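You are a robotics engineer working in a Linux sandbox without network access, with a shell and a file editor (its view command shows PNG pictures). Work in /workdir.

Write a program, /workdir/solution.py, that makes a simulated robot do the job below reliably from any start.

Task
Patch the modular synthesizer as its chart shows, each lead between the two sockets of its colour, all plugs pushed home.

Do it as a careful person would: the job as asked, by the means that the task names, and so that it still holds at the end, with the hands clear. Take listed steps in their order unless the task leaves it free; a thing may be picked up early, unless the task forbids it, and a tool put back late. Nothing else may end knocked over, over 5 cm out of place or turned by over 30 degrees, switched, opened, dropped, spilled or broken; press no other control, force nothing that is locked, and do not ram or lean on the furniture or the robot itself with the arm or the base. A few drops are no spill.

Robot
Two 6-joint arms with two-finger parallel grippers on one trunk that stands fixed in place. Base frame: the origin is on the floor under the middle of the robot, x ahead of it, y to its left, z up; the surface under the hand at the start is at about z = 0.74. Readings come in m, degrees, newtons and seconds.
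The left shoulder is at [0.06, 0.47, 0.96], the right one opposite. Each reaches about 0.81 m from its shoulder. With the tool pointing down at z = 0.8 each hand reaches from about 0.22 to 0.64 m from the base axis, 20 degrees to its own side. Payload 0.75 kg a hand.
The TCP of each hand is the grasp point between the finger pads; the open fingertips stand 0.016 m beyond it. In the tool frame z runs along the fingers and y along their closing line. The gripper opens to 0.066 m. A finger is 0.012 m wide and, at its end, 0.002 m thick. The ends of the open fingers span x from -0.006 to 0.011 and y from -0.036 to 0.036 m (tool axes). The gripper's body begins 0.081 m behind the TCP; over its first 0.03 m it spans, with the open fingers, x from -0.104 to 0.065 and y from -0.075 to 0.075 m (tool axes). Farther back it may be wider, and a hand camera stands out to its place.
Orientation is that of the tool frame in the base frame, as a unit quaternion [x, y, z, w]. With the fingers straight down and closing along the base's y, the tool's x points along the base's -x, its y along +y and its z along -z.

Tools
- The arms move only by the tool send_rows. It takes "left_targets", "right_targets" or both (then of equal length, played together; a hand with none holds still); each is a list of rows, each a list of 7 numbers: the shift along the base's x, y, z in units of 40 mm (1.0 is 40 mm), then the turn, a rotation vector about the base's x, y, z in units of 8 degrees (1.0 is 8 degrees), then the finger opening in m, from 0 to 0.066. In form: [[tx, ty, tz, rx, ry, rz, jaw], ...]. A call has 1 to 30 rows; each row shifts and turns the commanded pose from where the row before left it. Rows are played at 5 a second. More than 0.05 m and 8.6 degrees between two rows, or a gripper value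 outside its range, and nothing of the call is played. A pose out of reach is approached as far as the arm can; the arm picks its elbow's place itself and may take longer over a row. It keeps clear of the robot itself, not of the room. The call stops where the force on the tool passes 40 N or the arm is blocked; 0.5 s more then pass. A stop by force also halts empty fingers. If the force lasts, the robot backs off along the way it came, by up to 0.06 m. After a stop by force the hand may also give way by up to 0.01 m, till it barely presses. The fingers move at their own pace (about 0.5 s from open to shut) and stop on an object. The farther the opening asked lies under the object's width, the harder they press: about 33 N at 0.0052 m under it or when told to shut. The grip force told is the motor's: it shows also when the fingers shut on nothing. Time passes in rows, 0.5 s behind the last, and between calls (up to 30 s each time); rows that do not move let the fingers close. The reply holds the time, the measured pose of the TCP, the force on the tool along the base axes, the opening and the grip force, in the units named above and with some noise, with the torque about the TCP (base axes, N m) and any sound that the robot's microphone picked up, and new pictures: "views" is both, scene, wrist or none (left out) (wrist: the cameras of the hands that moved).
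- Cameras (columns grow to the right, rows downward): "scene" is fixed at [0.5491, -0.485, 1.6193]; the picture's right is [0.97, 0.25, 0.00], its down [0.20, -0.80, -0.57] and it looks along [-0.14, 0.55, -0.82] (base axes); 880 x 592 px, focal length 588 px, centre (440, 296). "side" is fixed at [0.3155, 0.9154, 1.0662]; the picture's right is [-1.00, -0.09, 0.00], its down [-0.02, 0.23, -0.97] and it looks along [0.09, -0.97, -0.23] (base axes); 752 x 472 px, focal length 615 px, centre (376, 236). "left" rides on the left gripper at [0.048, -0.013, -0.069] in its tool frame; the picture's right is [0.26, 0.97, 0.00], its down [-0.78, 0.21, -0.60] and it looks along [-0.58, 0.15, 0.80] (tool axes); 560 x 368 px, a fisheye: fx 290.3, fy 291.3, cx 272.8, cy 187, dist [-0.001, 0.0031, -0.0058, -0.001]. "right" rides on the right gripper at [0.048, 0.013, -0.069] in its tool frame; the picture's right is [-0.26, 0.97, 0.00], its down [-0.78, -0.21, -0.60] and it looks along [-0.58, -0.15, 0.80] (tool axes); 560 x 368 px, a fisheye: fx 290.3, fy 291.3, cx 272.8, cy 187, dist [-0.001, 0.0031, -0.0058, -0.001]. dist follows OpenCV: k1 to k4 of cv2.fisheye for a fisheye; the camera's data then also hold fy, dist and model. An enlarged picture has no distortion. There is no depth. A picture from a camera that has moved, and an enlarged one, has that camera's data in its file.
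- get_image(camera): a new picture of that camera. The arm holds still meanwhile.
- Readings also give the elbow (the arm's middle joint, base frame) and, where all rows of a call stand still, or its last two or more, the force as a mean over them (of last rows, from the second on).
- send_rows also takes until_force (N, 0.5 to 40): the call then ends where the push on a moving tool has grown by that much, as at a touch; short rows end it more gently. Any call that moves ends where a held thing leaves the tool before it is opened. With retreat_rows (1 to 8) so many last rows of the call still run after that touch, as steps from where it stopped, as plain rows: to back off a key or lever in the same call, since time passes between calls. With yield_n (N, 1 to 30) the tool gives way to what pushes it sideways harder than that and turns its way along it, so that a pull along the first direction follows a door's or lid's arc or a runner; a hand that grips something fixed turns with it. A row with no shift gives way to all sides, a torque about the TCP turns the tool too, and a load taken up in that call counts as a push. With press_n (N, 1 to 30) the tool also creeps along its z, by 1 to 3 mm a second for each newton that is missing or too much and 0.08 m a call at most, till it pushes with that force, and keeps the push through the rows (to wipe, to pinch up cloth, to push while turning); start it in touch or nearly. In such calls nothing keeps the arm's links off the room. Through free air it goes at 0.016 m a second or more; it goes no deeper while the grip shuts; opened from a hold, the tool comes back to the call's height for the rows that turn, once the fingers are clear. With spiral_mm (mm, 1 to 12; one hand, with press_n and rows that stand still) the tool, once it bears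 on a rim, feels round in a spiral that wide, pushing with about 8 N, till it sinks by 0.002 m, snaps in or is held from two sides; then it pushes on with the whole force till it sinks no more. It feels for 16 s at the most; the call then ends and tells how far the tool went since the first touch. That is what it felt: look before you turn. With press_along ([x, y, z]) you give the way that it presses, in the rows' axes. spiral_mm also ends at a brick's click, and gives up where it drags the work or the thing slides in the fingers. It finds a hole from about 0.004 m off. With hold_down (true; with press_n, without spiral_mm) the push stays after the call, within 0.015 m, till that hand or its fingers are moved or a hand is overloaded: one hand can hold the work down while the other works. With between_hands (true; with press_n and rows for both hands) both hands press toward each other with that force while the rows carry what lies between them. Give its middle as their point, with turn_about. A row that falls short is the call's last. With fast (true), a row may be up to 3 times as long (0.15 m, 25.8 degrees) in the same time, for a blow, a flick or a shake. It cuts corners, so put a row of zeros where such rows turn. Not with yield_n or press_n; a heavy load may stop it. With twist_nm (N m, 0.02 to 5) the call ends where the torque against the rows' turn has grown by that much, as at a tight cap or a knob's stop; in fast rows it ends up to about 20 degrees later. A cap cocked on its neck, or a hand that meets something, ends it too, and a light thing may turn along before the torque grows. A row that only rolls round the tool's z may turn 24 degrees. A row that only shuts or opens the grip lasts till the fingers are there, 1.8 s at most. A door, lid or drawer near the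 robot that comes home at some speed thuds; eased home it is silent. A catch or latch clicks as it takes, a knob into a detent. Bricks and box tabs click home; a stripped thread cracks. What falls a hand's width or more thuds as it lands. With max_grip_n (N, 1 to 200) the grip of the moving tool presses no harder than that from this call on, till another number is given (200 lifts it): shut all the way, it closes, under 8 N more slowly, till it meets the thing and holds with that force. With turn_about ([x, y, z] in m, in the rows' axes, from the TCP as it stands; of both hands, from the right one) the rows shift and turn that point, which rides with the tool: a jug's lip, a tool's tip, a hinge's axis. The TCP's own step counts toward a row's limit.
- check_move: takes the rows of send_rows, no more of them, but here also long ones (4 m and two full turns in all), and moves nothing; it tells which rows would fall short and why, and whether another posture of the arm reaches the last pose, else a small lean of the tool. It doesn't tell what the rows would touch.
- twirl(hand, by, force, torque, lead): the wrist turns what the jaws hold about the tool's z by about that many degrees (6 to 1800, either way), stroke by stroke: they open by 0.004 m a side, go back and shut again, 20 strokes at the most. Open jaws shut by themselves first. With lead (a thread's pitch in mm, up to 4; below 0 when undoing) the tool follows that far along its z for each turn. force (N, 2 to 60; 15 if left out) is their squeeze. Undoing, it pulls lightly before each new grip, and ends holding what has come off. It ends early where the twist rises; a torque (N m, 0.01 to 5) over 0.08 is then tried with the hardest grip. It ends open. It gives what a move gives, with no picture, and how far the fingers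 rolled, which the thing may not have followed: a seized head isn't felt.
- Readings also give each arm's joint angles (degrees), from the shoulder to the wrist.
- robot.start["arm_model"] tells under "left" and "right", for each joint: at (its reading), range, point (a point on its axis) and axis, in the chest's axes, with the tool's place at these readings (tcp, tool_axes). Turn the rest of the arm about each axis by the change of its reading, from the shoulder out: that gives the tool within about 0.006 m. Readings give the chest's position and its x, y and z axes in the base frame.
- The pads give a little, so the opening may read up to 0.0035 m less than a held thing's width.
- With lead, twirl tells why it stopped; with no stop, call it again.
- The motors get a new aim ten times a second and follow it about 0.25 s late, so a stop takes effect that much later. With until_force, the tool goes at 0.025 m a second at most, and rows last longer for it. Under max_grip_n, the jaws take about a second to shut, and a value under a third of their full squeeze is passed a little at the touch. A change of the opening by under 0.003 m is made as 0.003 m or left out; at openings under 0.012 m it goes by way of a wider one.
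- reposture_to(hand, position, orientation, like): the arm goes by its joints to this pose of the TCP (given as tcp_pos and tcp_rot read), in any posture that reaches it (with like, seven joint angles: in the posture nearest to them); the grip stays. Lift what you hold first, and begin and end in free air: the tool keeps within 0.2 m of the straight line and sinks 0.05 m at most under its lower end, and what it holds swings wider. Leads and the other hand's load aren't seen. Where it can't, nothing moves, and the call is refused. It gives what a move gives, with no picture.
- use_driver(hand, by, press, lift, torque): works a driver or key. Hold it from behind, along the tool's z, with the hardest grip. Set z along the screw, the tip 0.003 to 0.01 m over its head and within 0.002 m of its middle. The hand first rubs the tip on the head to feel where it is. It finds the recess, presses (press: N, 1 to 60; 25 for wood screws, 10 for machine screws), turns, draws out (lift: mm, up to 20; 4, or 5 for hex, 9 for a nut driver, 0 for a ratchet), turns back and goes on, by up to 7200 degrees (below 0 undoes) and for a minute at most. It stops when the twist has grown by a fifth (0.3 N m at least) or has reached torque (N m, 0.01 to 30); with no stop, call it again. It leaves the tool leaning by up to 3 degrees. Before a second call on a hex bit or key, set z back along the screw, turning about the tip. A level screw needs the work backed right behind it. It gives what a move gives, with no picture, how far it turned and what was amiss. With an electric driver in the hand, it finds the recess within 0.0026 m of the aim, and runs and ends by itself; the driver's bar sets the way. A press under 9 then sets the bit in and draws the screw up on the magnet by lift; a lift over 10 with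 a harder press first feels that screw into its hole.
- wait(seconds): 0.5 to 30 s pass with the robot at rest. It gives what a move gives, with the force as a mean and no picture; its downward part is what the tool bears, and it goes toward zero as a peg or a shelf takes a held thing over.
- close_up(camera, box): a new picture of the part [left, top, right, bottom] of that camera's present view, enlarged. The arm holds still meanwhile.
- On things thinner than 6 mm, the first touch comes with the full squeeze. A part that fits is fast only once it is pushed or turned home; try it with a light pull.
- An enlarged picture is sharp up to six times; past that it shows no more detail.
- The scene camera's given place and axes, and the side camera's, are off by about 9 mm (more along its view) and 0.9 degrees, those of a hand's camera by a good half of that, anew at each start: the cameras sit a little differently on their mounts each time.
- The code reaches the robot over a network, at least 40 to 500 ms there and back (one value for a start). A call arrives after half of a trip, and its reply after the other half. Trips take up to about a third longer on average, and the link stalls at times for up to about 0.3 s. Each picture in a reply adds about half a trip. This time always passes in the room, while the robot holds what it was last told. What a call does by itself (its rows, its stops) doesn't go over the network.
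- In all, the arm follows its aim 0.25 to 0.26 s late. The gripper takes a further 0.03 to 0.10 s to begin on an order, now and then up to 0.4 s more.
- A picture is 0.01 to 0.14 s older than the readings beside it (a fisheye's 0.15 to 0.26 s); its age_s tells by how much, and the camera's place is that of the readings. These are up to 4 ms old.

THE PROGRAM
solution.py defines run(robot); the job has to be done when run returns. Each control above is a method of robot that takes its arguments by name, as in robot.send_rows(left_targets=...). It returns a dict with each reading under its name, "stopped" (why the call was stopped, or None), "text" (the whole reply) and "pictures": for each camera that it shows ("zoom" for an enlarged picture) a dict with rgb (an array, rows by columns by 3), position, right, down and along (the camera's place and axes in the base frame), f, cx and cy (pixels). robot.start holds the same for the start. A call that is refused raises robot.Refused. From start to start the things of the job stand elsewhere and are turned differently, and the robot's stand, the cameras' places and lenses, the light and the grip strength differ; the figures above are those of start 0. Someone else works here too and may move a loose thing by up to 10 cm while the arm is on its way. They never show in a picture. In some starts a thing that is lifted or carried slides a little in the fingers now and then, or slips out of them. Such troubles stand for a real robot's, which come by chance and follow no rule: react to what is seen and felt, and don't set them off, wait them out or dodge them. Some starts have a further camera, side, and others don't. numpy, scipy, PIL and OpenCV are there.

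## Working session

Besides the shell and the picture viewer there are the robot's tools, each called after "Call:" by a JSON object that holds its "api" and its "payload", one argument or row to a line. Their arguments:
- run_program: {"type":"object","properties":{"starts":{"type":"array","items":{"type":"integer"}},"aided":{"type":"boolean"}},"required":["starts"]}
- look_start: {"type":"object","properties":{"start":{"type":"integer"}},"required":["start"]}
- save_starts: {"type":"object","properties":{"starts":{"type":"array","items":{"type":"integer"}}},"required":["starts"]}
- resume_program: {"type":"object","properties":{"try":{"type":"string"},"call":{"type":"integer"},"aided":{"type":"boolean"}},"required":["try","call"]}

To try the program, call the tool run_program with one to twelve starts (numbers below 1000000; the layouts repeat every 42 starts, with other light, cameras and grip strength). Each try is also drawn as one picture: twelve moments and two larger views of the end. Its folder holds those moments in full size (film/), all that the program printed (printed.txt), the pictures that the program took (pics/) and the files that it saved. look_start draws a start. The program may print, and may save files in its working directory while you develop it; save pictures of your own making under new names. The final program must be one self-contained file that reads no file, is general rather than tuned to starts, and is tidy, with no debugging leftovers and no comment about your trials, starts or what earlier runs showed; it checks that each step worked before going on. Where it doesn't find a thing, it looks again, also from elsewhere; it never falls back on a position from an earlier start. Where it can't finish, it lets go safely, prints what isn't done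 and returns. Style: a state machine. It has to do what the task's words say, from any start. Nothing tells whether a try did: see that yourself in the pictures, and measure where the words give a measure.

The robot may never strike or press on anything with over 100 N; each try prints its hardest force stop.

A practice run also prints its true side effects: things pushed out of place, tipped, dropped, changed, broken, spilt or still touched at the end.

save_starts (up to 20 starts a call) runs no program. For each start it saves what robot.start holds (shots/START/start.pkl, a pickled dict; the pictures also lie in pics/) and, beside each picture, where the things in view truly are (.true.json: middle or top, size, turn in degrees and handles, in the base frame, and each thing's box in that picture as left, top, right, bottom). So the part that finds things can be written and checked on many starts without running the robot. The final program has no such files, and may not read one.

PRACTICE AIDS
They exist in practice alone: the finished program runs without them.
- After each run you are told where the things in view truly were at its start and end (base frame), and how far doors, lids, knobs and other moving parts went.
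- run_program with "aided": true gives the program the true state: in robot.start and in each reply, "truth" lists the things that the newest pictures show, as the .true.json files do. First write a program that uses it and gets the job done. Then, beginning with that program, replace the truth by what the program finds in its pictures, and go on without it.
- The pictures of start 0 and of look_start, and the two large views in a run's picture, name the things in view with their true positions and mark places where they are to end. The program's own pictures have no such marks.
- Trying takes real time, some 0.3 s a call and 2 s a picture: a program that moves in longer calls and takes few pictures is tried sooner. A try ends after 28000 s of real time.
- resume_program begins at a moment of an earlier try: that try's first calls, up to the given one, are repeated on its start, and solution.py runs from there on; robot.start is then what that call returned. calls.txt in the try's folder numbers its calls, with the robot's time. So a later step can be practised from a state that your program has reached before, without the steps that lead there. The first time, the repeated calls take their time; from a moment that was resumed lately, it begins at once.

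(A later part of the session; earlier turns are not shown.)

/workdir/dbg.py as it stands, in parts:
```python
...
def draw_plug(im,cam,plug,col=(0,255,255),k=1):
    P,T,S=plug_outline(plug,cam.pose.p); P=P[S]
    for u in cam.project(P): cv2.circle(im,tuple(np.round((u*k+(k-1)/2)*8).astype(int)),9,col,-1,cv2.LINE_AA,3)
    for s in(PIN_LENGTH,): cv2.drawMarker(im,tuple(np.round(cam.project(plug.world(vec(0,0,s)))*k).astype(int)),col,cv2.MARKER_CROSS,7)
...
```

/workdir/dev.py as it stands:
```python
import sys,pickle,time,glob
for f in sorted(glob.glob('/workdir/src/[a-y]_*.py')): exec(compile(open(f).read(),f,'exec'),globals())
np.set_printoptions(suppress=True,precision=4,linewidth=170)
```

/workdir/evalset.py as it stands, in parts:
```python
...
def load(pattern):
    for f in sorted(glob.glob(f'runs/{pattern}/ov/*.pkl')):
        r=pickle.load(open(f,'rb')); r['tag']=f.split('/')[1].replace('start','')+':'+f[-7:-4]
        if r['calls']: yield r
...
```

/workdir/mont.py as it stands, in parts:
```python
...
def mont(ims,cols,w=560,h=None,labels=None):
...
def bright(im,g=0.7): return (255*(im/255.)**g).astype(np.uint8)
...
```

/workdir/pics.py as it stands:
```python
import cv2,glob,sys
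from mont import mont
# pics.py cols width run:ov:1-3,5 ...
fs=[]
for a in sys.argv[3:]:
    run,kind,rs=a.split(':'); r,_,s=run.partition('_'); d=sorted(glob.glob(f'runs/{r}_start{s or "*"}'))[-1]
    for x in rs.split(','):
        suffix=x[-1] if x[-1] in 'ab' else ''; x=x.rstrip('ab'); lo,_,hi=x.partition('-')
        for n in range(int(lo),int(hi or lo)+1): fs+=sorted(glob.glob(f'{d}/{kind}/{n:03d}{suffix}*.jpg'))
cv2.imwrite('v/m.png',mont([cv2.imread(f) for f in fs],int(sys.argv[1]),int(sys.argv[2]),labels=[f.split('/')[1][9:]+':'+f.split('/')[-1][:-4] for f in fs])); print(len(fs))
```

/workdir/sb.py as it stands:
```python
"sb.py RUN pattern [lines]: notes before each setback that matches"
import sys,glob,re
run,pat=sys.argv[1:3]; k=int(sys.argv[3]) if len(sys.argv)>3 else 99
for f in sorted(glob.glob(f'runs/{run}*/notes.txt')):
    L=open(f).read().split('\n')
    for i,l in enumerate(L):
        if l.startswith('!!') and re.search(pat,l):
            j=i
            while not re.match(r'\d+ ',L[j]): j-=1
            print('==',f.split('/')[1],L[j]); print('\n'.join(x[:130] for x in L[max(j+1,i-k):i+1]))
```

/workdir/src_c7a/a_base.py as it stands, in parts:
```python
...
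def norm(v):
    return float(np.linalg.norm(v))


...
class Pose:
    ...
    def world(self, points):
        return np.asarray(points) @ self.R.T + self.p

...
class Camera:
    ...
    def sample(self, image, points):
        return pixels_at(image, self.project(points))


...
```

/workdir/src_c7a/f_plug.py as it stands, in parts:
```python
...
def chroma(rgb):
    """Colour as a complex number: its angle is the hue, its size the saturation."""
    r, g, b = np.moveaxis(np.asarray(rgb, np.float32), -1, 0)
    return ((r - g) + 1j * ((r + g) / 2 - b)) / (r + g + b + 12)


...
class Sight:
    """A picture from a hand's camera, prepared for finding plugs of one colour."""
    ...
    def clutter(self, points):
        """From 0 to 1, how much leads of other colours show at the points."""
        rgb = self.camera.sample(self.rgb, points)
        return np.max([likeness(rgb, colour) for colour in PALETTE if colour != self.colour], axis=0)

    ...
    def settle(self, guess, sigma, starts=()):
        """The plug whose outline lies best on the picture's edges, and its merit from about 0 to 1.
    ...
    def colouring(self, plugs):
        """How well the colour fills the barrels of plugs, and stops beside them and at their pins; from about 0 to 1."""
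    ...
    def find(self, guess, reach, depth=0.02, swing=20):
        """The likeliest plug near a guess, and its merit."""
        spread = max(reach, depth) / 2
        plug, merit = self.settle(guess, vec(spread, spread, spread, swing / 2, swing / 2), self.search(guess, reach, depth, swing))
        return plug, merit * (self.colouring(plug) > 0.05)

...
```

```bash
cd /workdir && python3 t46.py 028 | cut -c1-190
```

```text
start16 89 pink r (3, 0) r0.64 lean27 hd2 tilt0.2 SNAP 12/14 1/17 xy [12, 8]  [-1.1 -1.3 1.4] 0.74
start16 126 pink r (4, 1) r0.57 lean22 hd-1 tilt0.3 SNAP 12/14 2/16 xy [6, 6]  [-1.4 -0.8 2.1] 0.87
start16 253 purp l (2, 0) r0.66 lean46 hd-28 tilt0.3 SNAP 10/17 3/18 -0/27 xy [-4, 3]  [-0.27 0.53 0.32] 0.22
start16 292 purp l (3, 2) r0.64 lean22 hd11 tilt0.5 SNAP 13/16 13/22 12/22 6/20 -2/26 xy [16, -22]  [-0.74 0.22 0.55] 0.66
start16 548 whit l (3, 1) r0.67 lean38 hd-20 tilt0.6 SNAP 10/18 3/19 0/28 xy [-1, 1]  [-1.0 0.9 1.3] 0.16
start16 585 whit l (1, 0) r0.62 lean27 hd-1 tilt0.8 SNAP 13/12 12/19 12/22 10/27 3/22 -0/29 xy [0, -1]  [-1.3 1.0 1.5] 0.47
start16 659 oran r (2, 1) r0.64 lean33 hd-34 tilt0.6 SNAP 14/16 12/23 8/22 6/23 0/25 xy [2, 3]  [-1.8 -0.6 1.7] 0.88
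start16 717 oran r (4, 2) r0.53 lean34 hd1 tilt0.5 ---- 13/15 13/24 12/26 11/29 10/31 10/32 xy [3, 3]  [-0.3 -0.7 10.5] 0.84
start16 737 oran r (4, 2) r0.53 lean35 hd1 tilt0.8 SNAP 11/18 5/14 1/20 xy [8, 8]  [-0.38 -0.50 0.51] 0.76
start16 807 red l (0, 0) r0.59 lean27 hd-26 tilt0.6 ---- 13/13 12/22 11/26 10/30 9/30 9/27 xy [-4, 1]  [-0.9 -0.2 11.4] 0.75
start16 827 red l (0, 0) r0.59 lean27 hd-26 tilt0.8 SNAP 8/15 5/18 -0/19 xy [4, -4]  [-0.88 -0.20 0.55] 0.67
start16 867 red l (1, 1) r0.59 lean25 hd19 tilt1.4 SNAP 13/13 11/21 10/24 2/20 -1/29 xy [2, -2]  [-0.90 0.13 1.18] 0.83
start16 932 yell l (1, 2) r0.55 lean27 hd48 tilt1.8 SNAP 14/13 12/24 10/23 4/21 0/29 xy [4, -4]  [-1.0 0.1 1.5] 0.92
start16 976 yell l (0, 1) r0.55 lean27 hd-20 tilt0.0 SNAP 13/15 10/19 2/20 -1/29 xy [5, -4]  [-0.52 -0.09 0.64] 0.76
start16 1042 blue l (2, 2) r0.59 lean32 hd49 tilt0.3 ---- 15/14 15/21 14/25 14/26 13/28 13/28 xy [1, 3]  [1.6 -0.3 15.1] 0.90
start16 1064 blue l (2, 2) r0.59 lean32 hd49 tilt0.4 SNAP 10/12 9/20 8/23 1/20 -2/26 xy [8, -11]  [2.0 -0.2 -1.7] 0.73
start16 1104 blue l (0, 2) r0.51 lean23 hd-11 tilt1.0 ---- 15/16 15/24 14/26 14/27 14/29 13/29 xy [2, -3]  [0.2 -1.6 14.8] 0.79
start16 1124 blue l (0, 2) r0.51 lean25 hd-11 tilt1.3 ---- 11/10 10/21 10/23 9/25 9/26 9/26 xy [2, -3]  [0.5 -1.2 9.9] 0.76
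start2 115 purp r (2, 0) r0.63 lean26 hd-7 tilt1.1 SNAP 5/14 1/25 xy [10, 10]  [-0.98 -0.99 0.72] 0.56
start2 155 purp r (3, 2) r0.51 lean28 hd-2 tilt0.4 SNAP 13/14 10/22 3/19 -0/26 xy [-1, -2]  [-0.98 -0.50 0.33] 0.54
start2 225 whit r (1, 0) r0.66 lean32 hd-30 tilt0.6 SNAP 12/13 10/21 6/21 2/23 -1/31 xy [12, 14]  [-0.52 -0.42 0.35] 0.63
start2 269 whit r (3, 1) r0.55 lean24 hd78 tilt1.3 ---- 7/15 5/25 3/30 2/32 -2/31 xy [-11, -8] 
start2 279 whit r (3, 1) r0.55 lean24 hd78 tilt1.1 ---- -1/21 -2/28 -2/31 -2/32 -2/33 -2/33 xy [-11, -8]  [0.6 -1.2 4.9] 0.20
start2 301 whit r (3, 1) r0.55 lean22 hd78 tilt1.3 ---- 6/20 5/26 4/27 2/30 1/32 -0/32 xy [0, 0]  [1.1 -1.4 5.2] 0.32
start2 321 whit r (3, 1) r0.55 lean21 hd78 tilt1.3 SNAP 5/18 4/23 3/24 3/29 -1/29 xy [9, 7]  [1.1 -3.0 2.4] 0.31
start2 378 pink r (3, 0) r0.60 lean26 hd65 tilt0.7 SNAP 10/13 -0/16 xy [15, 11]  [-0.16 0.18 0.11] 0.87
start2 438 pink r (4, 1) r0.51 lean39 hd18 tilt3.7 SNAP 4/10 -0/27 xy [-10, -11]  [-1.08 -0.72 0.35] 0.66
start2 507 oran r (2, 1) r0.59 lean27 hd-74 tilt0.1 SNAP 10/15 -0/18 xy [9, 11]  [-0.33 0.22 1.11] 0.78
start2 544 oran r (4, 2) r0.48 lean29 hd-2 tilt3.1 SNAP 11/14 9/22 3/19 -2/25 xy [0, 1]  [0.01 0.41 -0.81] 0.85
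start2 631 red l (0, 0) r0.60 lean27 hd-17 tilt0.2 SNAP 13/14 11/21 9/24 9/28 2/25 -3/30 xy [13, -10]  [-0.65 0.16 1.10] 0.79
start2 680 red l (1, 1) r0.61 lean30 hd25 tilt1.4 SNAP 11/14 10/24 1/19 -2/28 xy [1, 0]  [-0.4 0.4 1.3] 0.80
start2 781 yell l (1, 2) r0.58 lean23 hd0 tilt0.7 SNAP 11/17 3/18 1/28 xy [4, -6]  [-0.4 0.5 1.3] 0.82
start2 828 yell l (0, 1) r0.57 lean25 hd-14 tilt0.7 SNAP 11/17 3/19 -0/28 xy [8, -8]  [-0.67 0.44 1.24] 0.83
start2 891 blue l (2, 2) r0.62 lean32 hd56 tilt1.8 ---- 16/14 15/20 15/23 14/24 14/27 14/28 xy [1, -1]  [1.7 -0.2 18.9] 0.89
start2 911 blue l (2, 2) r0.62 lean31 hd56 tilt0.2 SNAP 10/12 8/19 8/24 0/18 -3/27 xy [4, -7]  [1.4 0.4 -1.5] 0.78
start2 953 blue l (0, 2) r0.53 lean23 hd-19 tilt0.3 ---- 13/16 12/20 11/24 11/23 10/27 9/29 xy [5, -6]  [0.3 -1.1 11.1] 0.76
start2 973 blue l (0, 2) r0.53 lean24 hd-19 tilt0.7 SNAP 8/13 8/21 5/19 1/21 -3/27 xy [9, -8]  [0.6 -0.8 -1.7] 0.73
start4 96 pink l (4, 1) r0.66 lean26 hd-4 tilt1.6 SNAP 5/18 -2/23 xy [-4, 4]  [-0.92 0.71 1.21] 0.63
start4 131 pink l (3, 0) r0.66 lean27 hd-15 tilt1.9 SNAP 13/22 1/19 -6/28 xy [-2, 1]  [-0.67 0.59 0.76] 0.67
start4 198 purp l (2, 0) r0.63 lean26 hd2 tilt1.5 SNAP 13/14 11/19 6/19 -1/25 xy [7, -5]  [-1.3 0.6 1.1] 0.78
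start4 243 purp l (3, 2) r0.58 lean30 hd1 tilt0.5 SNAP 13/14 10/22 3/20 -1/26 xy [5, -4]  [-0.03 0.18 -0.06] 0.77
start4 308 whit l (3, 1) r0.62 lean27 hd-43 tilt0.4 SNAP 4/14 1/25 xy [0, 1]  [-0.4 1.7 2.1] 0.46
start4 341 whit l (1, 0) r0.60 lean24 hd-11 tilt0.9 SNAP 12/16 3/16 0/25 xy [4, 0]  [-1.2 1.1 1.7] 0.45
start4 398 oran l (2, 1) r0.59 lean22 hd-4 tilt1.1 SNAP 13/15 12/22 4/18 0/26 xy [7, -6]  [-0.7 0.7 1.7] 0.89
start4 436 oran l (4, 2) r0.62 lean30 hd51 tilt1.1 SNAP 14/16 9/22 9/25 5/26 -7/22 xy [2, -1]  [-0.04 0.06 0.26] 0.67
start4 509 red l (0, 0) r0.57 lean26 hd-71 tilt0.7 SNAP 12/20 -1/16 xy [1, -3]  [-0.40 0.01 0.61] 0.73
start4 546 red l (1, 1) r0.55 lean24 hd12 tilt0.7 SNAP 12/13 11/23 4/19 -0/24 xy [8, -9]  [-0.74 0.19 1.20] 0.85
start4 598 yell l (1, 2) r0.51 lean23 hd-22 tilt0.2 SNAP 12/11 6/17 0/22 xy [8, -5]  [-0.42 0.51 0.47] 0.86
start4 636 yell l (0, 1) r0.53 lean26 hd-31 tilt2.0 SNAP 12/13 10/22 4/20 -1/24 xy [9, -6]  [-0.97 0.22 0.80] 0.84
start4 702 blue l (2, 2) r0.54 lean29 hd42 tilt1.3 ---- 14/15 12/22 10/24 8/25 8/28 7/29 xy [2, 0]  [0.9 0.2 9.6] 0.92
start4 722 blue l (2, 2) r0.55 lean30 hd42 tilt1.1 SNAP 7/14 4/18 -2/18 xy [7, -6]  [0.94 0.29 -0.60] 0.90
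start4 760 blue l (0, 2) r0.48 lean23 hd15 tilt0.7 ---- 12/14 10/23 10/26 9/26 6/25 3/25 xy [4, -2]  [0.9 -0.4 8.6] 0.83
start4 780 blue l (0, 2) r0.48 lean23 hd15 tilt0.0 SNAP 6/14 6/18 4/18 -0/19 -4/23 xy [4, 0]  [1.2 -0.3 -1.9] 0.65
start6 96 whit l (3, 1) r0.67 lean34 hd-4 tilt0.2 SNAP 3/14 -2/26 xy [-3, 6]  [-0.40 0.94 0.76] 0.31
start6 141 whit l (1, 0) r0.60 lean21 hd-1 tilt0.7 SNAP 11/17 3/17 -1/26 xy [2, -4]  [-1.9 1.8 2.1] 0.37
start6 221 purp r (2, 0) r0.53 lean26 hd104 tilt1.8 SNAP 3/12 -1/27 xy [7, 6]  [0.88 -0.58 1.02] 0.75
start6 257 purp r (3, 2) r0.43 lean28 hd2 tilt2.0 SNAP 11/12 10/20 5/18 -0/19 xy [5, 7]  [-0.98 -0.60 0.56] 0.82
start6 312 pink r (3, 0) r0.49 lean26 hd117 tilt0.9 SNAP 5/12 1/23 xy [10, 8]  [0.8 -0.9 1.7] 0.91
start6 357 pink r (4, 1) r0.42 lean28 hd7 tilt0.5 SNAP 10/17 3/19 0/28 xy [2, 0]  [-1.00 -0.71 0.76] 0.88
start6 421 oran r (2, 1) r0.50 lean25 hd-96 tilt2.0 SNAP 10/15 -1/17 xy [6, 11]  [-0.51 0.50 0.84] 0.82
start6 461 oran r (4, 2) r0.38 lean24 hd-14 tilt0.3 SNAP 12/10 10/21 9/24 4/19 -2/19 xy [7, 10]  [0.41 0.21 -0.80] 0.98
start6 615 red l (0, 0) r0.56 lean19 hd9 tilt0.7 SNAP 11/15 1/15 xy [3, -4]  [-0.7 0.5 2.0] 0.54
start6 661 red l (1, 1) r0.57 lean20 hd33 tilt1.0 SNAP 4/15 -0/27 xy [4, -9]  [0.01 -0.07 0.16] 0.49
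start6 753 yell l (1, 2) r0.54 lean29 hd-1 tilt0.4 SNAP 11/14 6/18 1/21 xy [3, -4]  [-0.41 0.77 0.72] 0.61
start6 799 yell l (0, 1) r0.53 lean24 hd-19 tilt0.6 SNAP 11/13 3/16 1/27 xy [-2, 2]  [-0.5 0.6 1.5] 0.37
start6 864 blue l (2, 2) r0.59 lean32 hd60 tilt2.1 SNAP 10/16 8/22 2/21 -4/24 xy [1, 4]  [1.15 0.35 -1.20] 0.61
start6 923 blue l (0, 2) r0.50 lean21 hd18 tilt1.8 SNAP 11/13 10/22 3/18 -2/24 xy [6, -8]  [-0.10 0.34 -0.45] 0.46
start7 104 pink r (3, 0) r0.64 lean29 hd1 tilt2.2 SNAP 12/17 -0/18 xy [10, 9]  [-1.3 -1.0 1.1] 0.83
start7 145 pink r (4, 1) r0.57 lean24 hd1 tilt1.0 SNAP 12/19 1/18 xy [7, 7]  [-1.06 -0.51 1.08] 0.82
start7 212 whit l (3, 1) r0.65 lean22 hd9 tilt0.2 SNAP 9/14 1/21 xy [11, -15]  [-1.3 1.0 1.8] 0.55
start7 252 whit l (1, 0) r0.63 lean26 hd-12 tilt0.2 SNAP 12/13 2/16 -2/22 xy [-4, 2]  [-1.1 0.6 1.6] 0.53
start7 340 purp l (2, 0) r0.66 lean30 hd10 tilt1.2 SNAP 12/13 11/22 6/24 -8/22 xy [14, -15]  [-0.83 0.11 0.06] 0.67
start7 377 purp l (3, 2) r0.61 lean26 hd0 tilt0.6 SNAP 13/15 3/18 -3/24 xy [4, -5]  [-0.74 0.74 1.16] 0.64
start7 432 oran l (4, 2) r0.65 lean29 hd30 tilt0.4 SNAP 12/16 10/22 8/23 -7/20 xy [6, -11]  [0.01 0.12 -0.03] 0.94
start7 476 oran l (2, 1) r0.61 lean27 hd-5 tilt0.1 SNAP 10/16 -0/15 xy [2, 0]  [-0.91 0.16 0.67] 0.77
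start7 552 red l (0, 0) r0.61 lean26 hd8 tilt2.2 ---- 17/13 16/21 16/24 16/27 15/30 15/29 xy [1, 1]  [0.8 -0.7 19.9] 0.70
start7 572 red l (0, 0) r0.60 lean30 hd8 tilt4.0 SNAP 14/14 12/21 9/20 5/24 -10/18 xy [6, -3]  [0.19 0.05 -0.25] 0.78
start7 618 red l (1, 1) r0.58 lean29 hd8 tilt1.7 SNAP 10/16 2/16 -1/23 xy [2, 0]  [-0.90 0.33 0.76] 0.81
start8 150 whit r (1, 0) r0.60 lean29 hd-1 tilt1.3 SNAP 6/14 2/23 xy [-2, -1]  [-1.1 -0.9 1.3] 0.69
start8 195 whit r (3, 1) r0.49 lean30 hd0 tilt0.4 SNAP 6/12 1/22 xy [1, 0]  [-1.2 -1.0 1.6] 0.60
start8 247 purp r (2, 0) r0.56 lean29 hd89 tilt0.9 SNAP 12/14 1/15 xy [8, 6]  [-0.63 -0.17 0.38] 0.88
start8 283 purp r (3, 2) r0.45 lean32 hd9 tilt1.1 ---- 14/12 12/20 11/22 10/22 9/26 9/28 xy [3, 2]  [-0.7 -0.8 11.1] 0.78
start8 305 purp r (3, 2) r0.45 lean32 hd9 tilt0.2 SNAP 11/15 6/13 1/17 xy [5, 5]  [-0.95 -0.70 0.71] 0.67
start8 359 pink r (3, 0) r0.53 lean27 hd64 tilt0.1 SNAP 11/12 2/14 -2/22 xy [1, 2]  [0.20 0.39 0.29] 0.82
start8 403 pink r (4, 1) r0.46 lean33 hd18 tilt1.9 SNAP 12/11 11/21 6/16 1/17 xy [5, 1]  [-1.4 -1.0 2.1] 0.93
start8 473 oran r (2, 1) r0.52 lean28 hd-81 tilt0.2 SNAP 11/12 -1/13 xy [3, 0]  [-0.7 0.6 1.4] 0.85
start8 507 oran r (4, 2) r0.41 lean22 hd-14 tilt0.6 ---- 13/9 11/18 10/22 8/21 3/20 -1/21 xy [7, 7]  [0.06 -0.00 0.64] 0.86
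start8 586 red l (0, 0) r0.59 lean27 hd11 tilt1.1 ---- 16/17 14/21 11/25 10/26 7/28 3/28 xy [8, -9]  [-0.5 0.3 13.0] 0.80
start8 606 red l (0, 0) r0.59 lean27 hd11 tilt0.6 SNAP 9/14 3/16 -0/21 xy [3, -3]  [-0.7 0.9 1.7] 0.84
start8 644 red l (1, 1) r0.60 lean26 hd35 tilt0.9 SNAP 12/15 2/18 -3/26 xy [7, -12]  [-0.70 0.17 1.27] 0.86
start8 712 yell r (0, 1) r0.60 lean26 hd-59 tilt1.5 SNAP 11/12 9/20 0/18 -4/24 xy [0, -4]  [0.42 -0.26 -0.27] 1.05
start8 767 yell r (1, 2) r0.53 lean34 hd-38 tilt0.8 SNAP 12/14 7/16 0/19 xy [6, 11]  [-1.13 -0.45 0.99] 1.00
start8 838 blue l (2, 2) r0.63 lean39 hd67 tilt1.4 SNAP 13/16 9/19 7/24 4/25 1/30 -9/24 xy [10, -19]  [1.27 0.60 -0.57] 0.93
start8 908 blue l (0, 2) r0.53 lean24 hd40 tilt1.0 ---- 13/14 12/23 10/24 6/23 -1/24 -12/22 xy [7, -12]  [0.82 -0.22 0.56] 0.76
```

```bash
cd /workdir && cat t47.py; python3 t47.py 2>&1 | cut -c1-250 | tail -30; cat dbg.py mont.py
```

```text
from dbg import *
import sys,collections
class Refused(Exception): pass
S=collections.defaultdict(list); items=[]
for f in sorted(glob.glob('runs/028*/ov/*.pkl')):
    r=pickle.load(open(f,'rb'))
    if r['hand'].hold=='barrel' and r['calls'] and r['calls'][0][0]=='settle':
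        m=r['calls'][0][3][1]; S[r['colour'],f.split('/')[1][4:]].append(m)
for c in PALETTE:
    print(c,' '.join(f"{k[1]}:{np.percentile(v,10):.2f}/{np.median(v):.2f}({len(v)})" for k,v in S.items() if k[0]==c))
red start16:0.37/0.44(15) start2:0.32/0.41(17) start4:0.32/0.50(15) start6:0.24/0.29(21) start7:0.31/0.47(20) start8:0.34/0.44(14)
orange start16:0.39/0.52(26) start2:0.46/0.54(15) start4:0.42/0.50(12) start6:0.39/0.55(14) start7:0.42/0.59(14) start8:0.46/0.54(16)
yellow start16:0.43/0.50(19) start2:0.45/0.48(18) start4:0.42/0.53(13) start6:0.24/0.29(24) start8:0.44/0.61(24)
pink start16:0.39/0.47(16) start2:0.30/0.37(23) start4:0.35/0.51(14) start6:0.50/0.59(17) start7:0.39/0.50(23) start8:0.52/0.58(16)
purple start16:0.16/0.25(41) start2:0.12/0.25(16) start4:0.31/0.38(18) start6:0.43/0.54(14) start7:0.28/0.34(15) start8:0.37/0.48(12)
blue start16:0.40/0.49(14) start2:0.37/0.42(14) start4:0.35/0.44(15) start6:0.21/0.34(18) start8:0.25/0.37(18)
white start16:-0.09/0.01(90) start2:0.07/0.18(17) start4:0.13/0.28(13) start6:-0.03/0.04(20) start7:0.16/0.23(18) start8:0.12/0.22(25)
from dev import *
from mont import mont,bright
from types import SimpleNamespace as NS
def draw_plug(im,cam,plug,col=(0,255,255),k=1):
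    P,T,S=plug_outline(plug,cam.pose.p); P=P[S]
    for u in cam.project(P): cv2.circle(im,tuple(np.round((u*k+(k-1)/2)*8).astype(int)),9,col,-1,cv2.LINE_AA,3)
    for s in(PIN_LENGTH,): cv2.drawMarker(im,tuple(np.round(cam.project(plug.world(vec(0,0,s)))*k).astype(int)),col,cv2.MARKER_CROSS,7)
def fake_hand(last,n,shift=np.zeros(3)):
    return NS(name=n,pose=Pose(last[n+'_tcp_pos'],Rotation.from_quat(last[n+'_tcp_rot']).as_matrix()),width=last[n+'_width'],gains=np.ones(3,np.float32))
import sys,cv2,numpy as np,glob
def mont(ims,cols,w=560,h=None,labels=None):
    out=[]
    h=h or max(int(round(i.shape[0]*w/i.shape[1])) for i in ims)
    for k,im in enumerate(ims):
        s=min(w/im.shape[1],h/im.shape[0]); r=cv2.resize(im,None,fx=s,fy=s,interpolation=cv2.INTER_AREA if s<1 else cv2.INTER_CUBIC)[:h,:w]
        c=np.zeros((h,w,3),np.uint8); c[:r.shape[0],:r.shape[1]]=r
        if labels: cv2.putText(c,str(labels[k]),(5,16),0,0.5,(0,255,255),1)
        out.append(c)
    while len(out)%cols: out.append(np.zeros_like(out[0]))
    return np.vstack([np.hstack(out[i:i+cols]) for i in range(0,len(out),cols)])
def bright(im,g=0.7): return (255*(im/255.)**g).astype(np.uint8)
if __name__=='__main__':
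    d=sys.argv[1]; cols=int(sys.argv[2]); w=int(sys.argv[3])
    if not d.startswith('runs'): d=sorted(glob.glob(f'runs/{d}*'))[-1]
    fs=[f for n in sys.argv[4:] for f in sorted(glob.glob(f'{d}/pics/{n}*.png'))] if len(sys.argv)>4 else [f for f in sorted(glob.glob(f'{d}/pics/*.png')) if '/000_' not in f]
    cv2.imwrite('v/m.png',mont([bright(cv2.imread(f)) for f in fs],cols,w,labels=[f.split('/')[-1] for f in fs]))
```

```bash
cd /workdir && cat > t48.py <<'E'
"white plug: raw picture + likeness"
from dbg import *
import sys
class Refused(Exception): pass
ims=[];lab=[]
for run in ('028_start16','028_start6','028_start2','028_start8'):
    fs=[f for f in sorted(glob.glob(f'runs/{run}/ov/*.pkl'))]
    R=[(f,pickle.load(open(f,'rb'))) for f in fs]
    R=[(f,r) for f,r in R if r['colour']=='white' and r['hand'].hold=='barrel' and r['calls']]
    for f,r in (R[0],R[len(R)//3],R[-1]):
        cam=r['cam']; rgb=cv2.GaussianBlur(cam.rgb.astype(np.float32)*r['hand'].gains,(0,0),0.8)
        plug=r['calls'][0][3][0]
        pts=plug.world([(0,0,-s) for s in (0.002,0.005,0.008)])
        v=cam.sample(rgb,pts).mean(0)
        im=bright(cam.rgb[:,:,::-1],0.6).copy(); draw_plug(im,cam,plug)
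        ims.append(im); lab.append(f"{run[4:]} {r['n']} {v.round()} {chroma(v):.3f} m{r['calls'][0][3][1]:.2f}")
        print(lab[-1])
print(chroma(PALETTE['white']),chroma(TABLE_RGB))
cv2.imwrite('v/m.png',mont(ims,4,400,labels=lab))
E
python3 t48.py
```

```text
start16 134 [56. 59. 52.] -0.014+0.032j m0.02
start16 165 [51. 44. 55.] 0.040-0.043j m-0.01
start16 238 [45. 47. 42.] -0.013+0.027j m0.18
start6 22 [56. 58. 50.] -0.007+0.041j m0.13
start6 28 [62. 64. 59.] -0.009+0.019j m0.04
start6 47 [63. 65. 61.] -0.010+0.016j m-0.03
start2 62 [112. 110. 103.] 0.008+0.023j m0.32
start2 79 [31. 31. 27.] 0.001+0.036j m0.20
start2 96 [59. 54. 47.] 0.034+0.052j m0.03
start8 16 [129. 123. 111.] 0.017+0.041j m0.28
start8 53 [38. 37. 33.] 0.008+0.036j m0.19
start8 75 [33. 32. 28.] 0.012+0.045j m0.11
(0.014858841+0.038632985j) (-0.057591625+0.04450262j)
```

View /workdir/v/m.png

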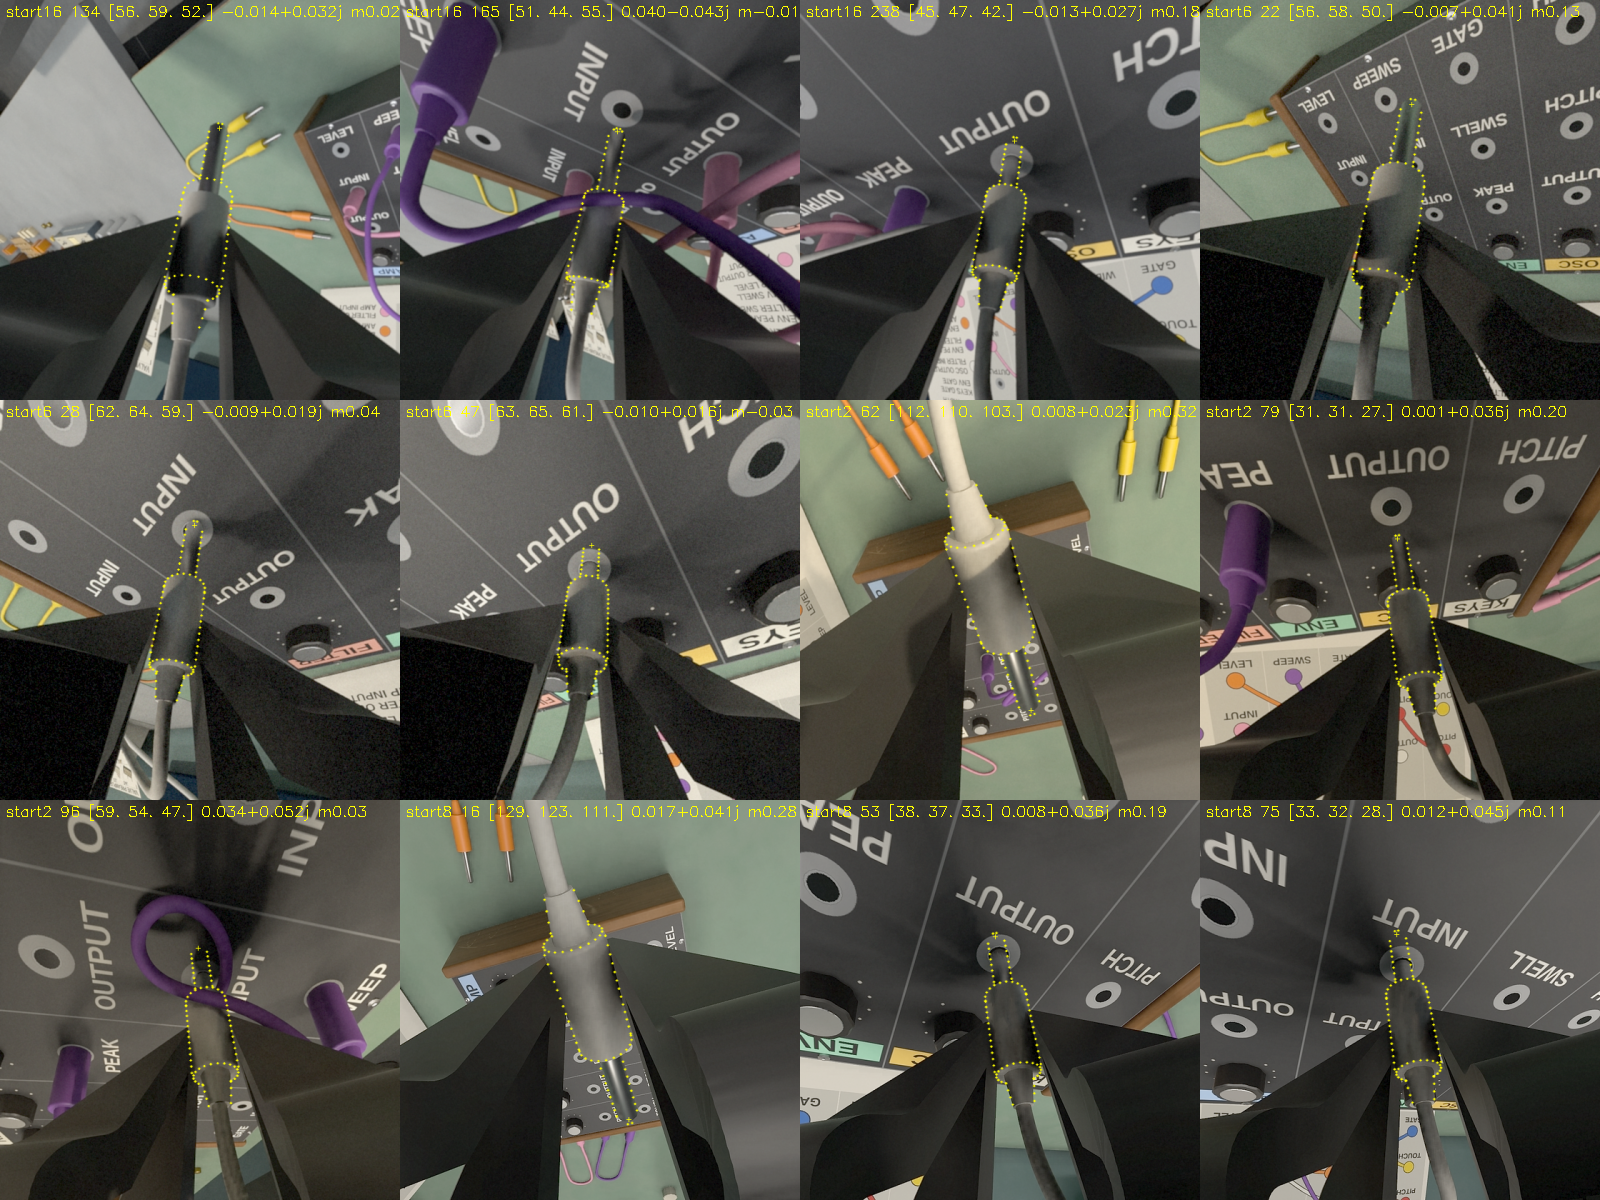

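```bash
cd /workdir && cat > t49.py <<'E'
"find() results with unfiltered merit for white"
from dbg import *
import sys
class Refused(Exception): pass
for d in sorted(glob.glob('runs/028*')):
    out=[]
    for f in sorted(glob.glob(f'{d}/ov/*.pkl')):
        r=pickle.load(open(f,'rb'))
        if r['calls'] and r['calls'][0][0]=='find':
            name,a,k,(plug,m)=r['calls'][0]
            if m<0.4:
                s=Sight(r['cam'],r['hand'],r['colour'],r['other'],r['floor'])
                p2,m2=s.settle(plug,vec(.0005,.0005,.0005,1,1))
                pts=plug.world([(0,0,-x) for x in np.linspace(0.003,0.027,6)])
                out.append(f"{r['n']}{r['colour'][:2]} d{norm(plug.p-s.eye)*1e3:.0f} m{m:.2f}/{m2:.2f} c{s.colouring(plug):.2f} cl{s.clutter(pts).mean():.1f} off{norm(plug.p-a[0].p)*1e3:.0f}")
    print(d); print('\n'.join(out))
E
python3 t49.py
```

```text
runs/028_start16
125wh d118 m0.24/0.23 c0.29 cl0.0 off1
132wh d92 m0.00/0.42 c-0.16 cl0.0 off8
133wh d95 m0.00/0.40 c-0.13 cl0.0 off8
214wh d93 m0.00/0.48 c-0.12 cl0.0 off2
215wh d90 m0.00/0.41 c-0.28 cl0.0 off3
runs/028_start2
101wh d104 m0.29/0.29 c0.16 cl0.0 off1
102wh d104 m0.30/0.30 c0.25 cl0.0 off2
106wh d104 m0.25/0.21 c0.15 cl0.0 off2
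runs/028_start4

runs/028_start6
35wh d106 m0.00/0.42 c-0.01 cl0.0 off1
36wh d89 m0.00/0.39 c-0.03 cl0.0 off1
runs/028_start7
264ye d141 m-0.01/0.02 c0.32 cl0.8 off39
runs/028_start8
22wh d109 m0.29/0.29 c0.14 cl0.0 off5
46wh d107 m0.00/0.39 c0.02 cl0.0 off7
```

```bash
cd /workdir && python3 sb.py 028 'socket cannot' ; grep -h 'tip ' runs/028*/notes.txt | awk '{for(i=1;i<=NF;i++) if($i=="rings") print $(i+1)}' | sort -n | uniq -c | head -12
```

```text
== 028_start6 901 find_hole blue t=1666 real=2210
   327 held left [12.5 0.4 25.9] 22.2 0.24 12.6
   327 tip [0.5 -0.1 15.6] rings 0.4 panel [-0.4 0.4 3.1]
   328 held left [12.4 0.3 26.2] 22.4 0.19 12.6
   328 tip [0.1 0.7 9.4] rings 0.2 panel [-0.4 0.4 3.1]
!! 905 find_hole: the socket cannot be seen
== 028_start8 886 find_hole blue t=1439 real=1965
   319 held left [5.7 0.2 28.9] 22.3 0.23 12.6
   319 tip [-1.0 1.9 17.1] rings 0.1 panel [0.00 0.00 0.00]
   320 held left [5.8 0.3 29.1] 22.8 0.33 12.6
   320 tip [-0.7 0.2 8.5] rings 0.2 panel [0.00 0.00 0.00]
!! 890 find_hole: the socket cannot be seen
     28 0.0
      1 0.1
      2 0.2
      9 0.3
     10 0.4
     25 0.5
     30 0.6
     30 0.7
     27 0.8
     28 0.9
     33 1.0
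     26 1.1
```

```bash
cd /workdir && grep -n 'rings 0.[0-3]' runs/028*/notes.txt | cut -c1-120 | awk 'NR%3==1'; python3 pics.py 4 400 028_6:ov:327-330 028_8:ov:319-322
```

```text
runs/028_start16/notes.txt:866:   417 tip [-0.5 -0.4 -4.3] rings 0.0 panel [-3.8 6.9 4.3]
runs/028_start2/notes.txt:678:   335 tip [0.9 -0.9 -13.3] rings 0.0 panel [-1.0 -0.4 4.5]
runs/028_start4/notes.txt:504:   254 tip [1.5 0.4 -11.9] rings 0.0 panel [-0.6 2.1 4.6]
runs/028_start6/notes.txt:425:   221 tip [-0.9 0.6 -5.8] rings 0.3 panel [-0.53 0.33 0.53]
runs/028_start6/notes.txt:558:   287 tip [0.1 -0.3 -10.1] rings 0.3 panel [-0.89 -0.75 1.16]
runs/028_start6/notes.txt:566:   291 tip [-0.4 0.0 -14.2] rings 0.3 panel [-1.06 -0.79 0.94]
runs/028_start6/notes.txt:661:   334 tip [0.9 -0.9 -12.9] rings 0.0 panel [0.5 0.7 3.0]
runs/028_start7/notes.txt:238:   131 tip [-0.6 -0.0 -11.8] rings 0.0 panel [-0.3 0.9 4.2]
runs/028_start7/notes.txt:307:   163 tip [0.5 -0.1 -12.4] rings 0.0 panel [1.9 2.2 4.1]
runs/028_start7/notes.txt:391:   207 tip [0.9 -0.3 -11.1] rings 0.0 panel [-2.5 -0.6 5.5]
runs/028_start8/notes.txt:409:   215 tip [0.1 -0.4 -11.2] rings 0.3 panel [-1.04 -0.25 0.78]
runs/028_start8/notes.txt:501:   258 tip [1.8 -0.2 -11.8] rings 0.0 panel [-0.9 -3.1 5.5]
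runs/028_start8/notes.txt:633:   319 tip [-1.0 1.9 17.1] rings 0.1 panel [0.00 0.00 0.00]
runs/028_start8/notes.txt:652:   326 tip [2.1 -0.5 -13.4] rings 0.0 panel [-1.1 1.1 4.0]
6
```

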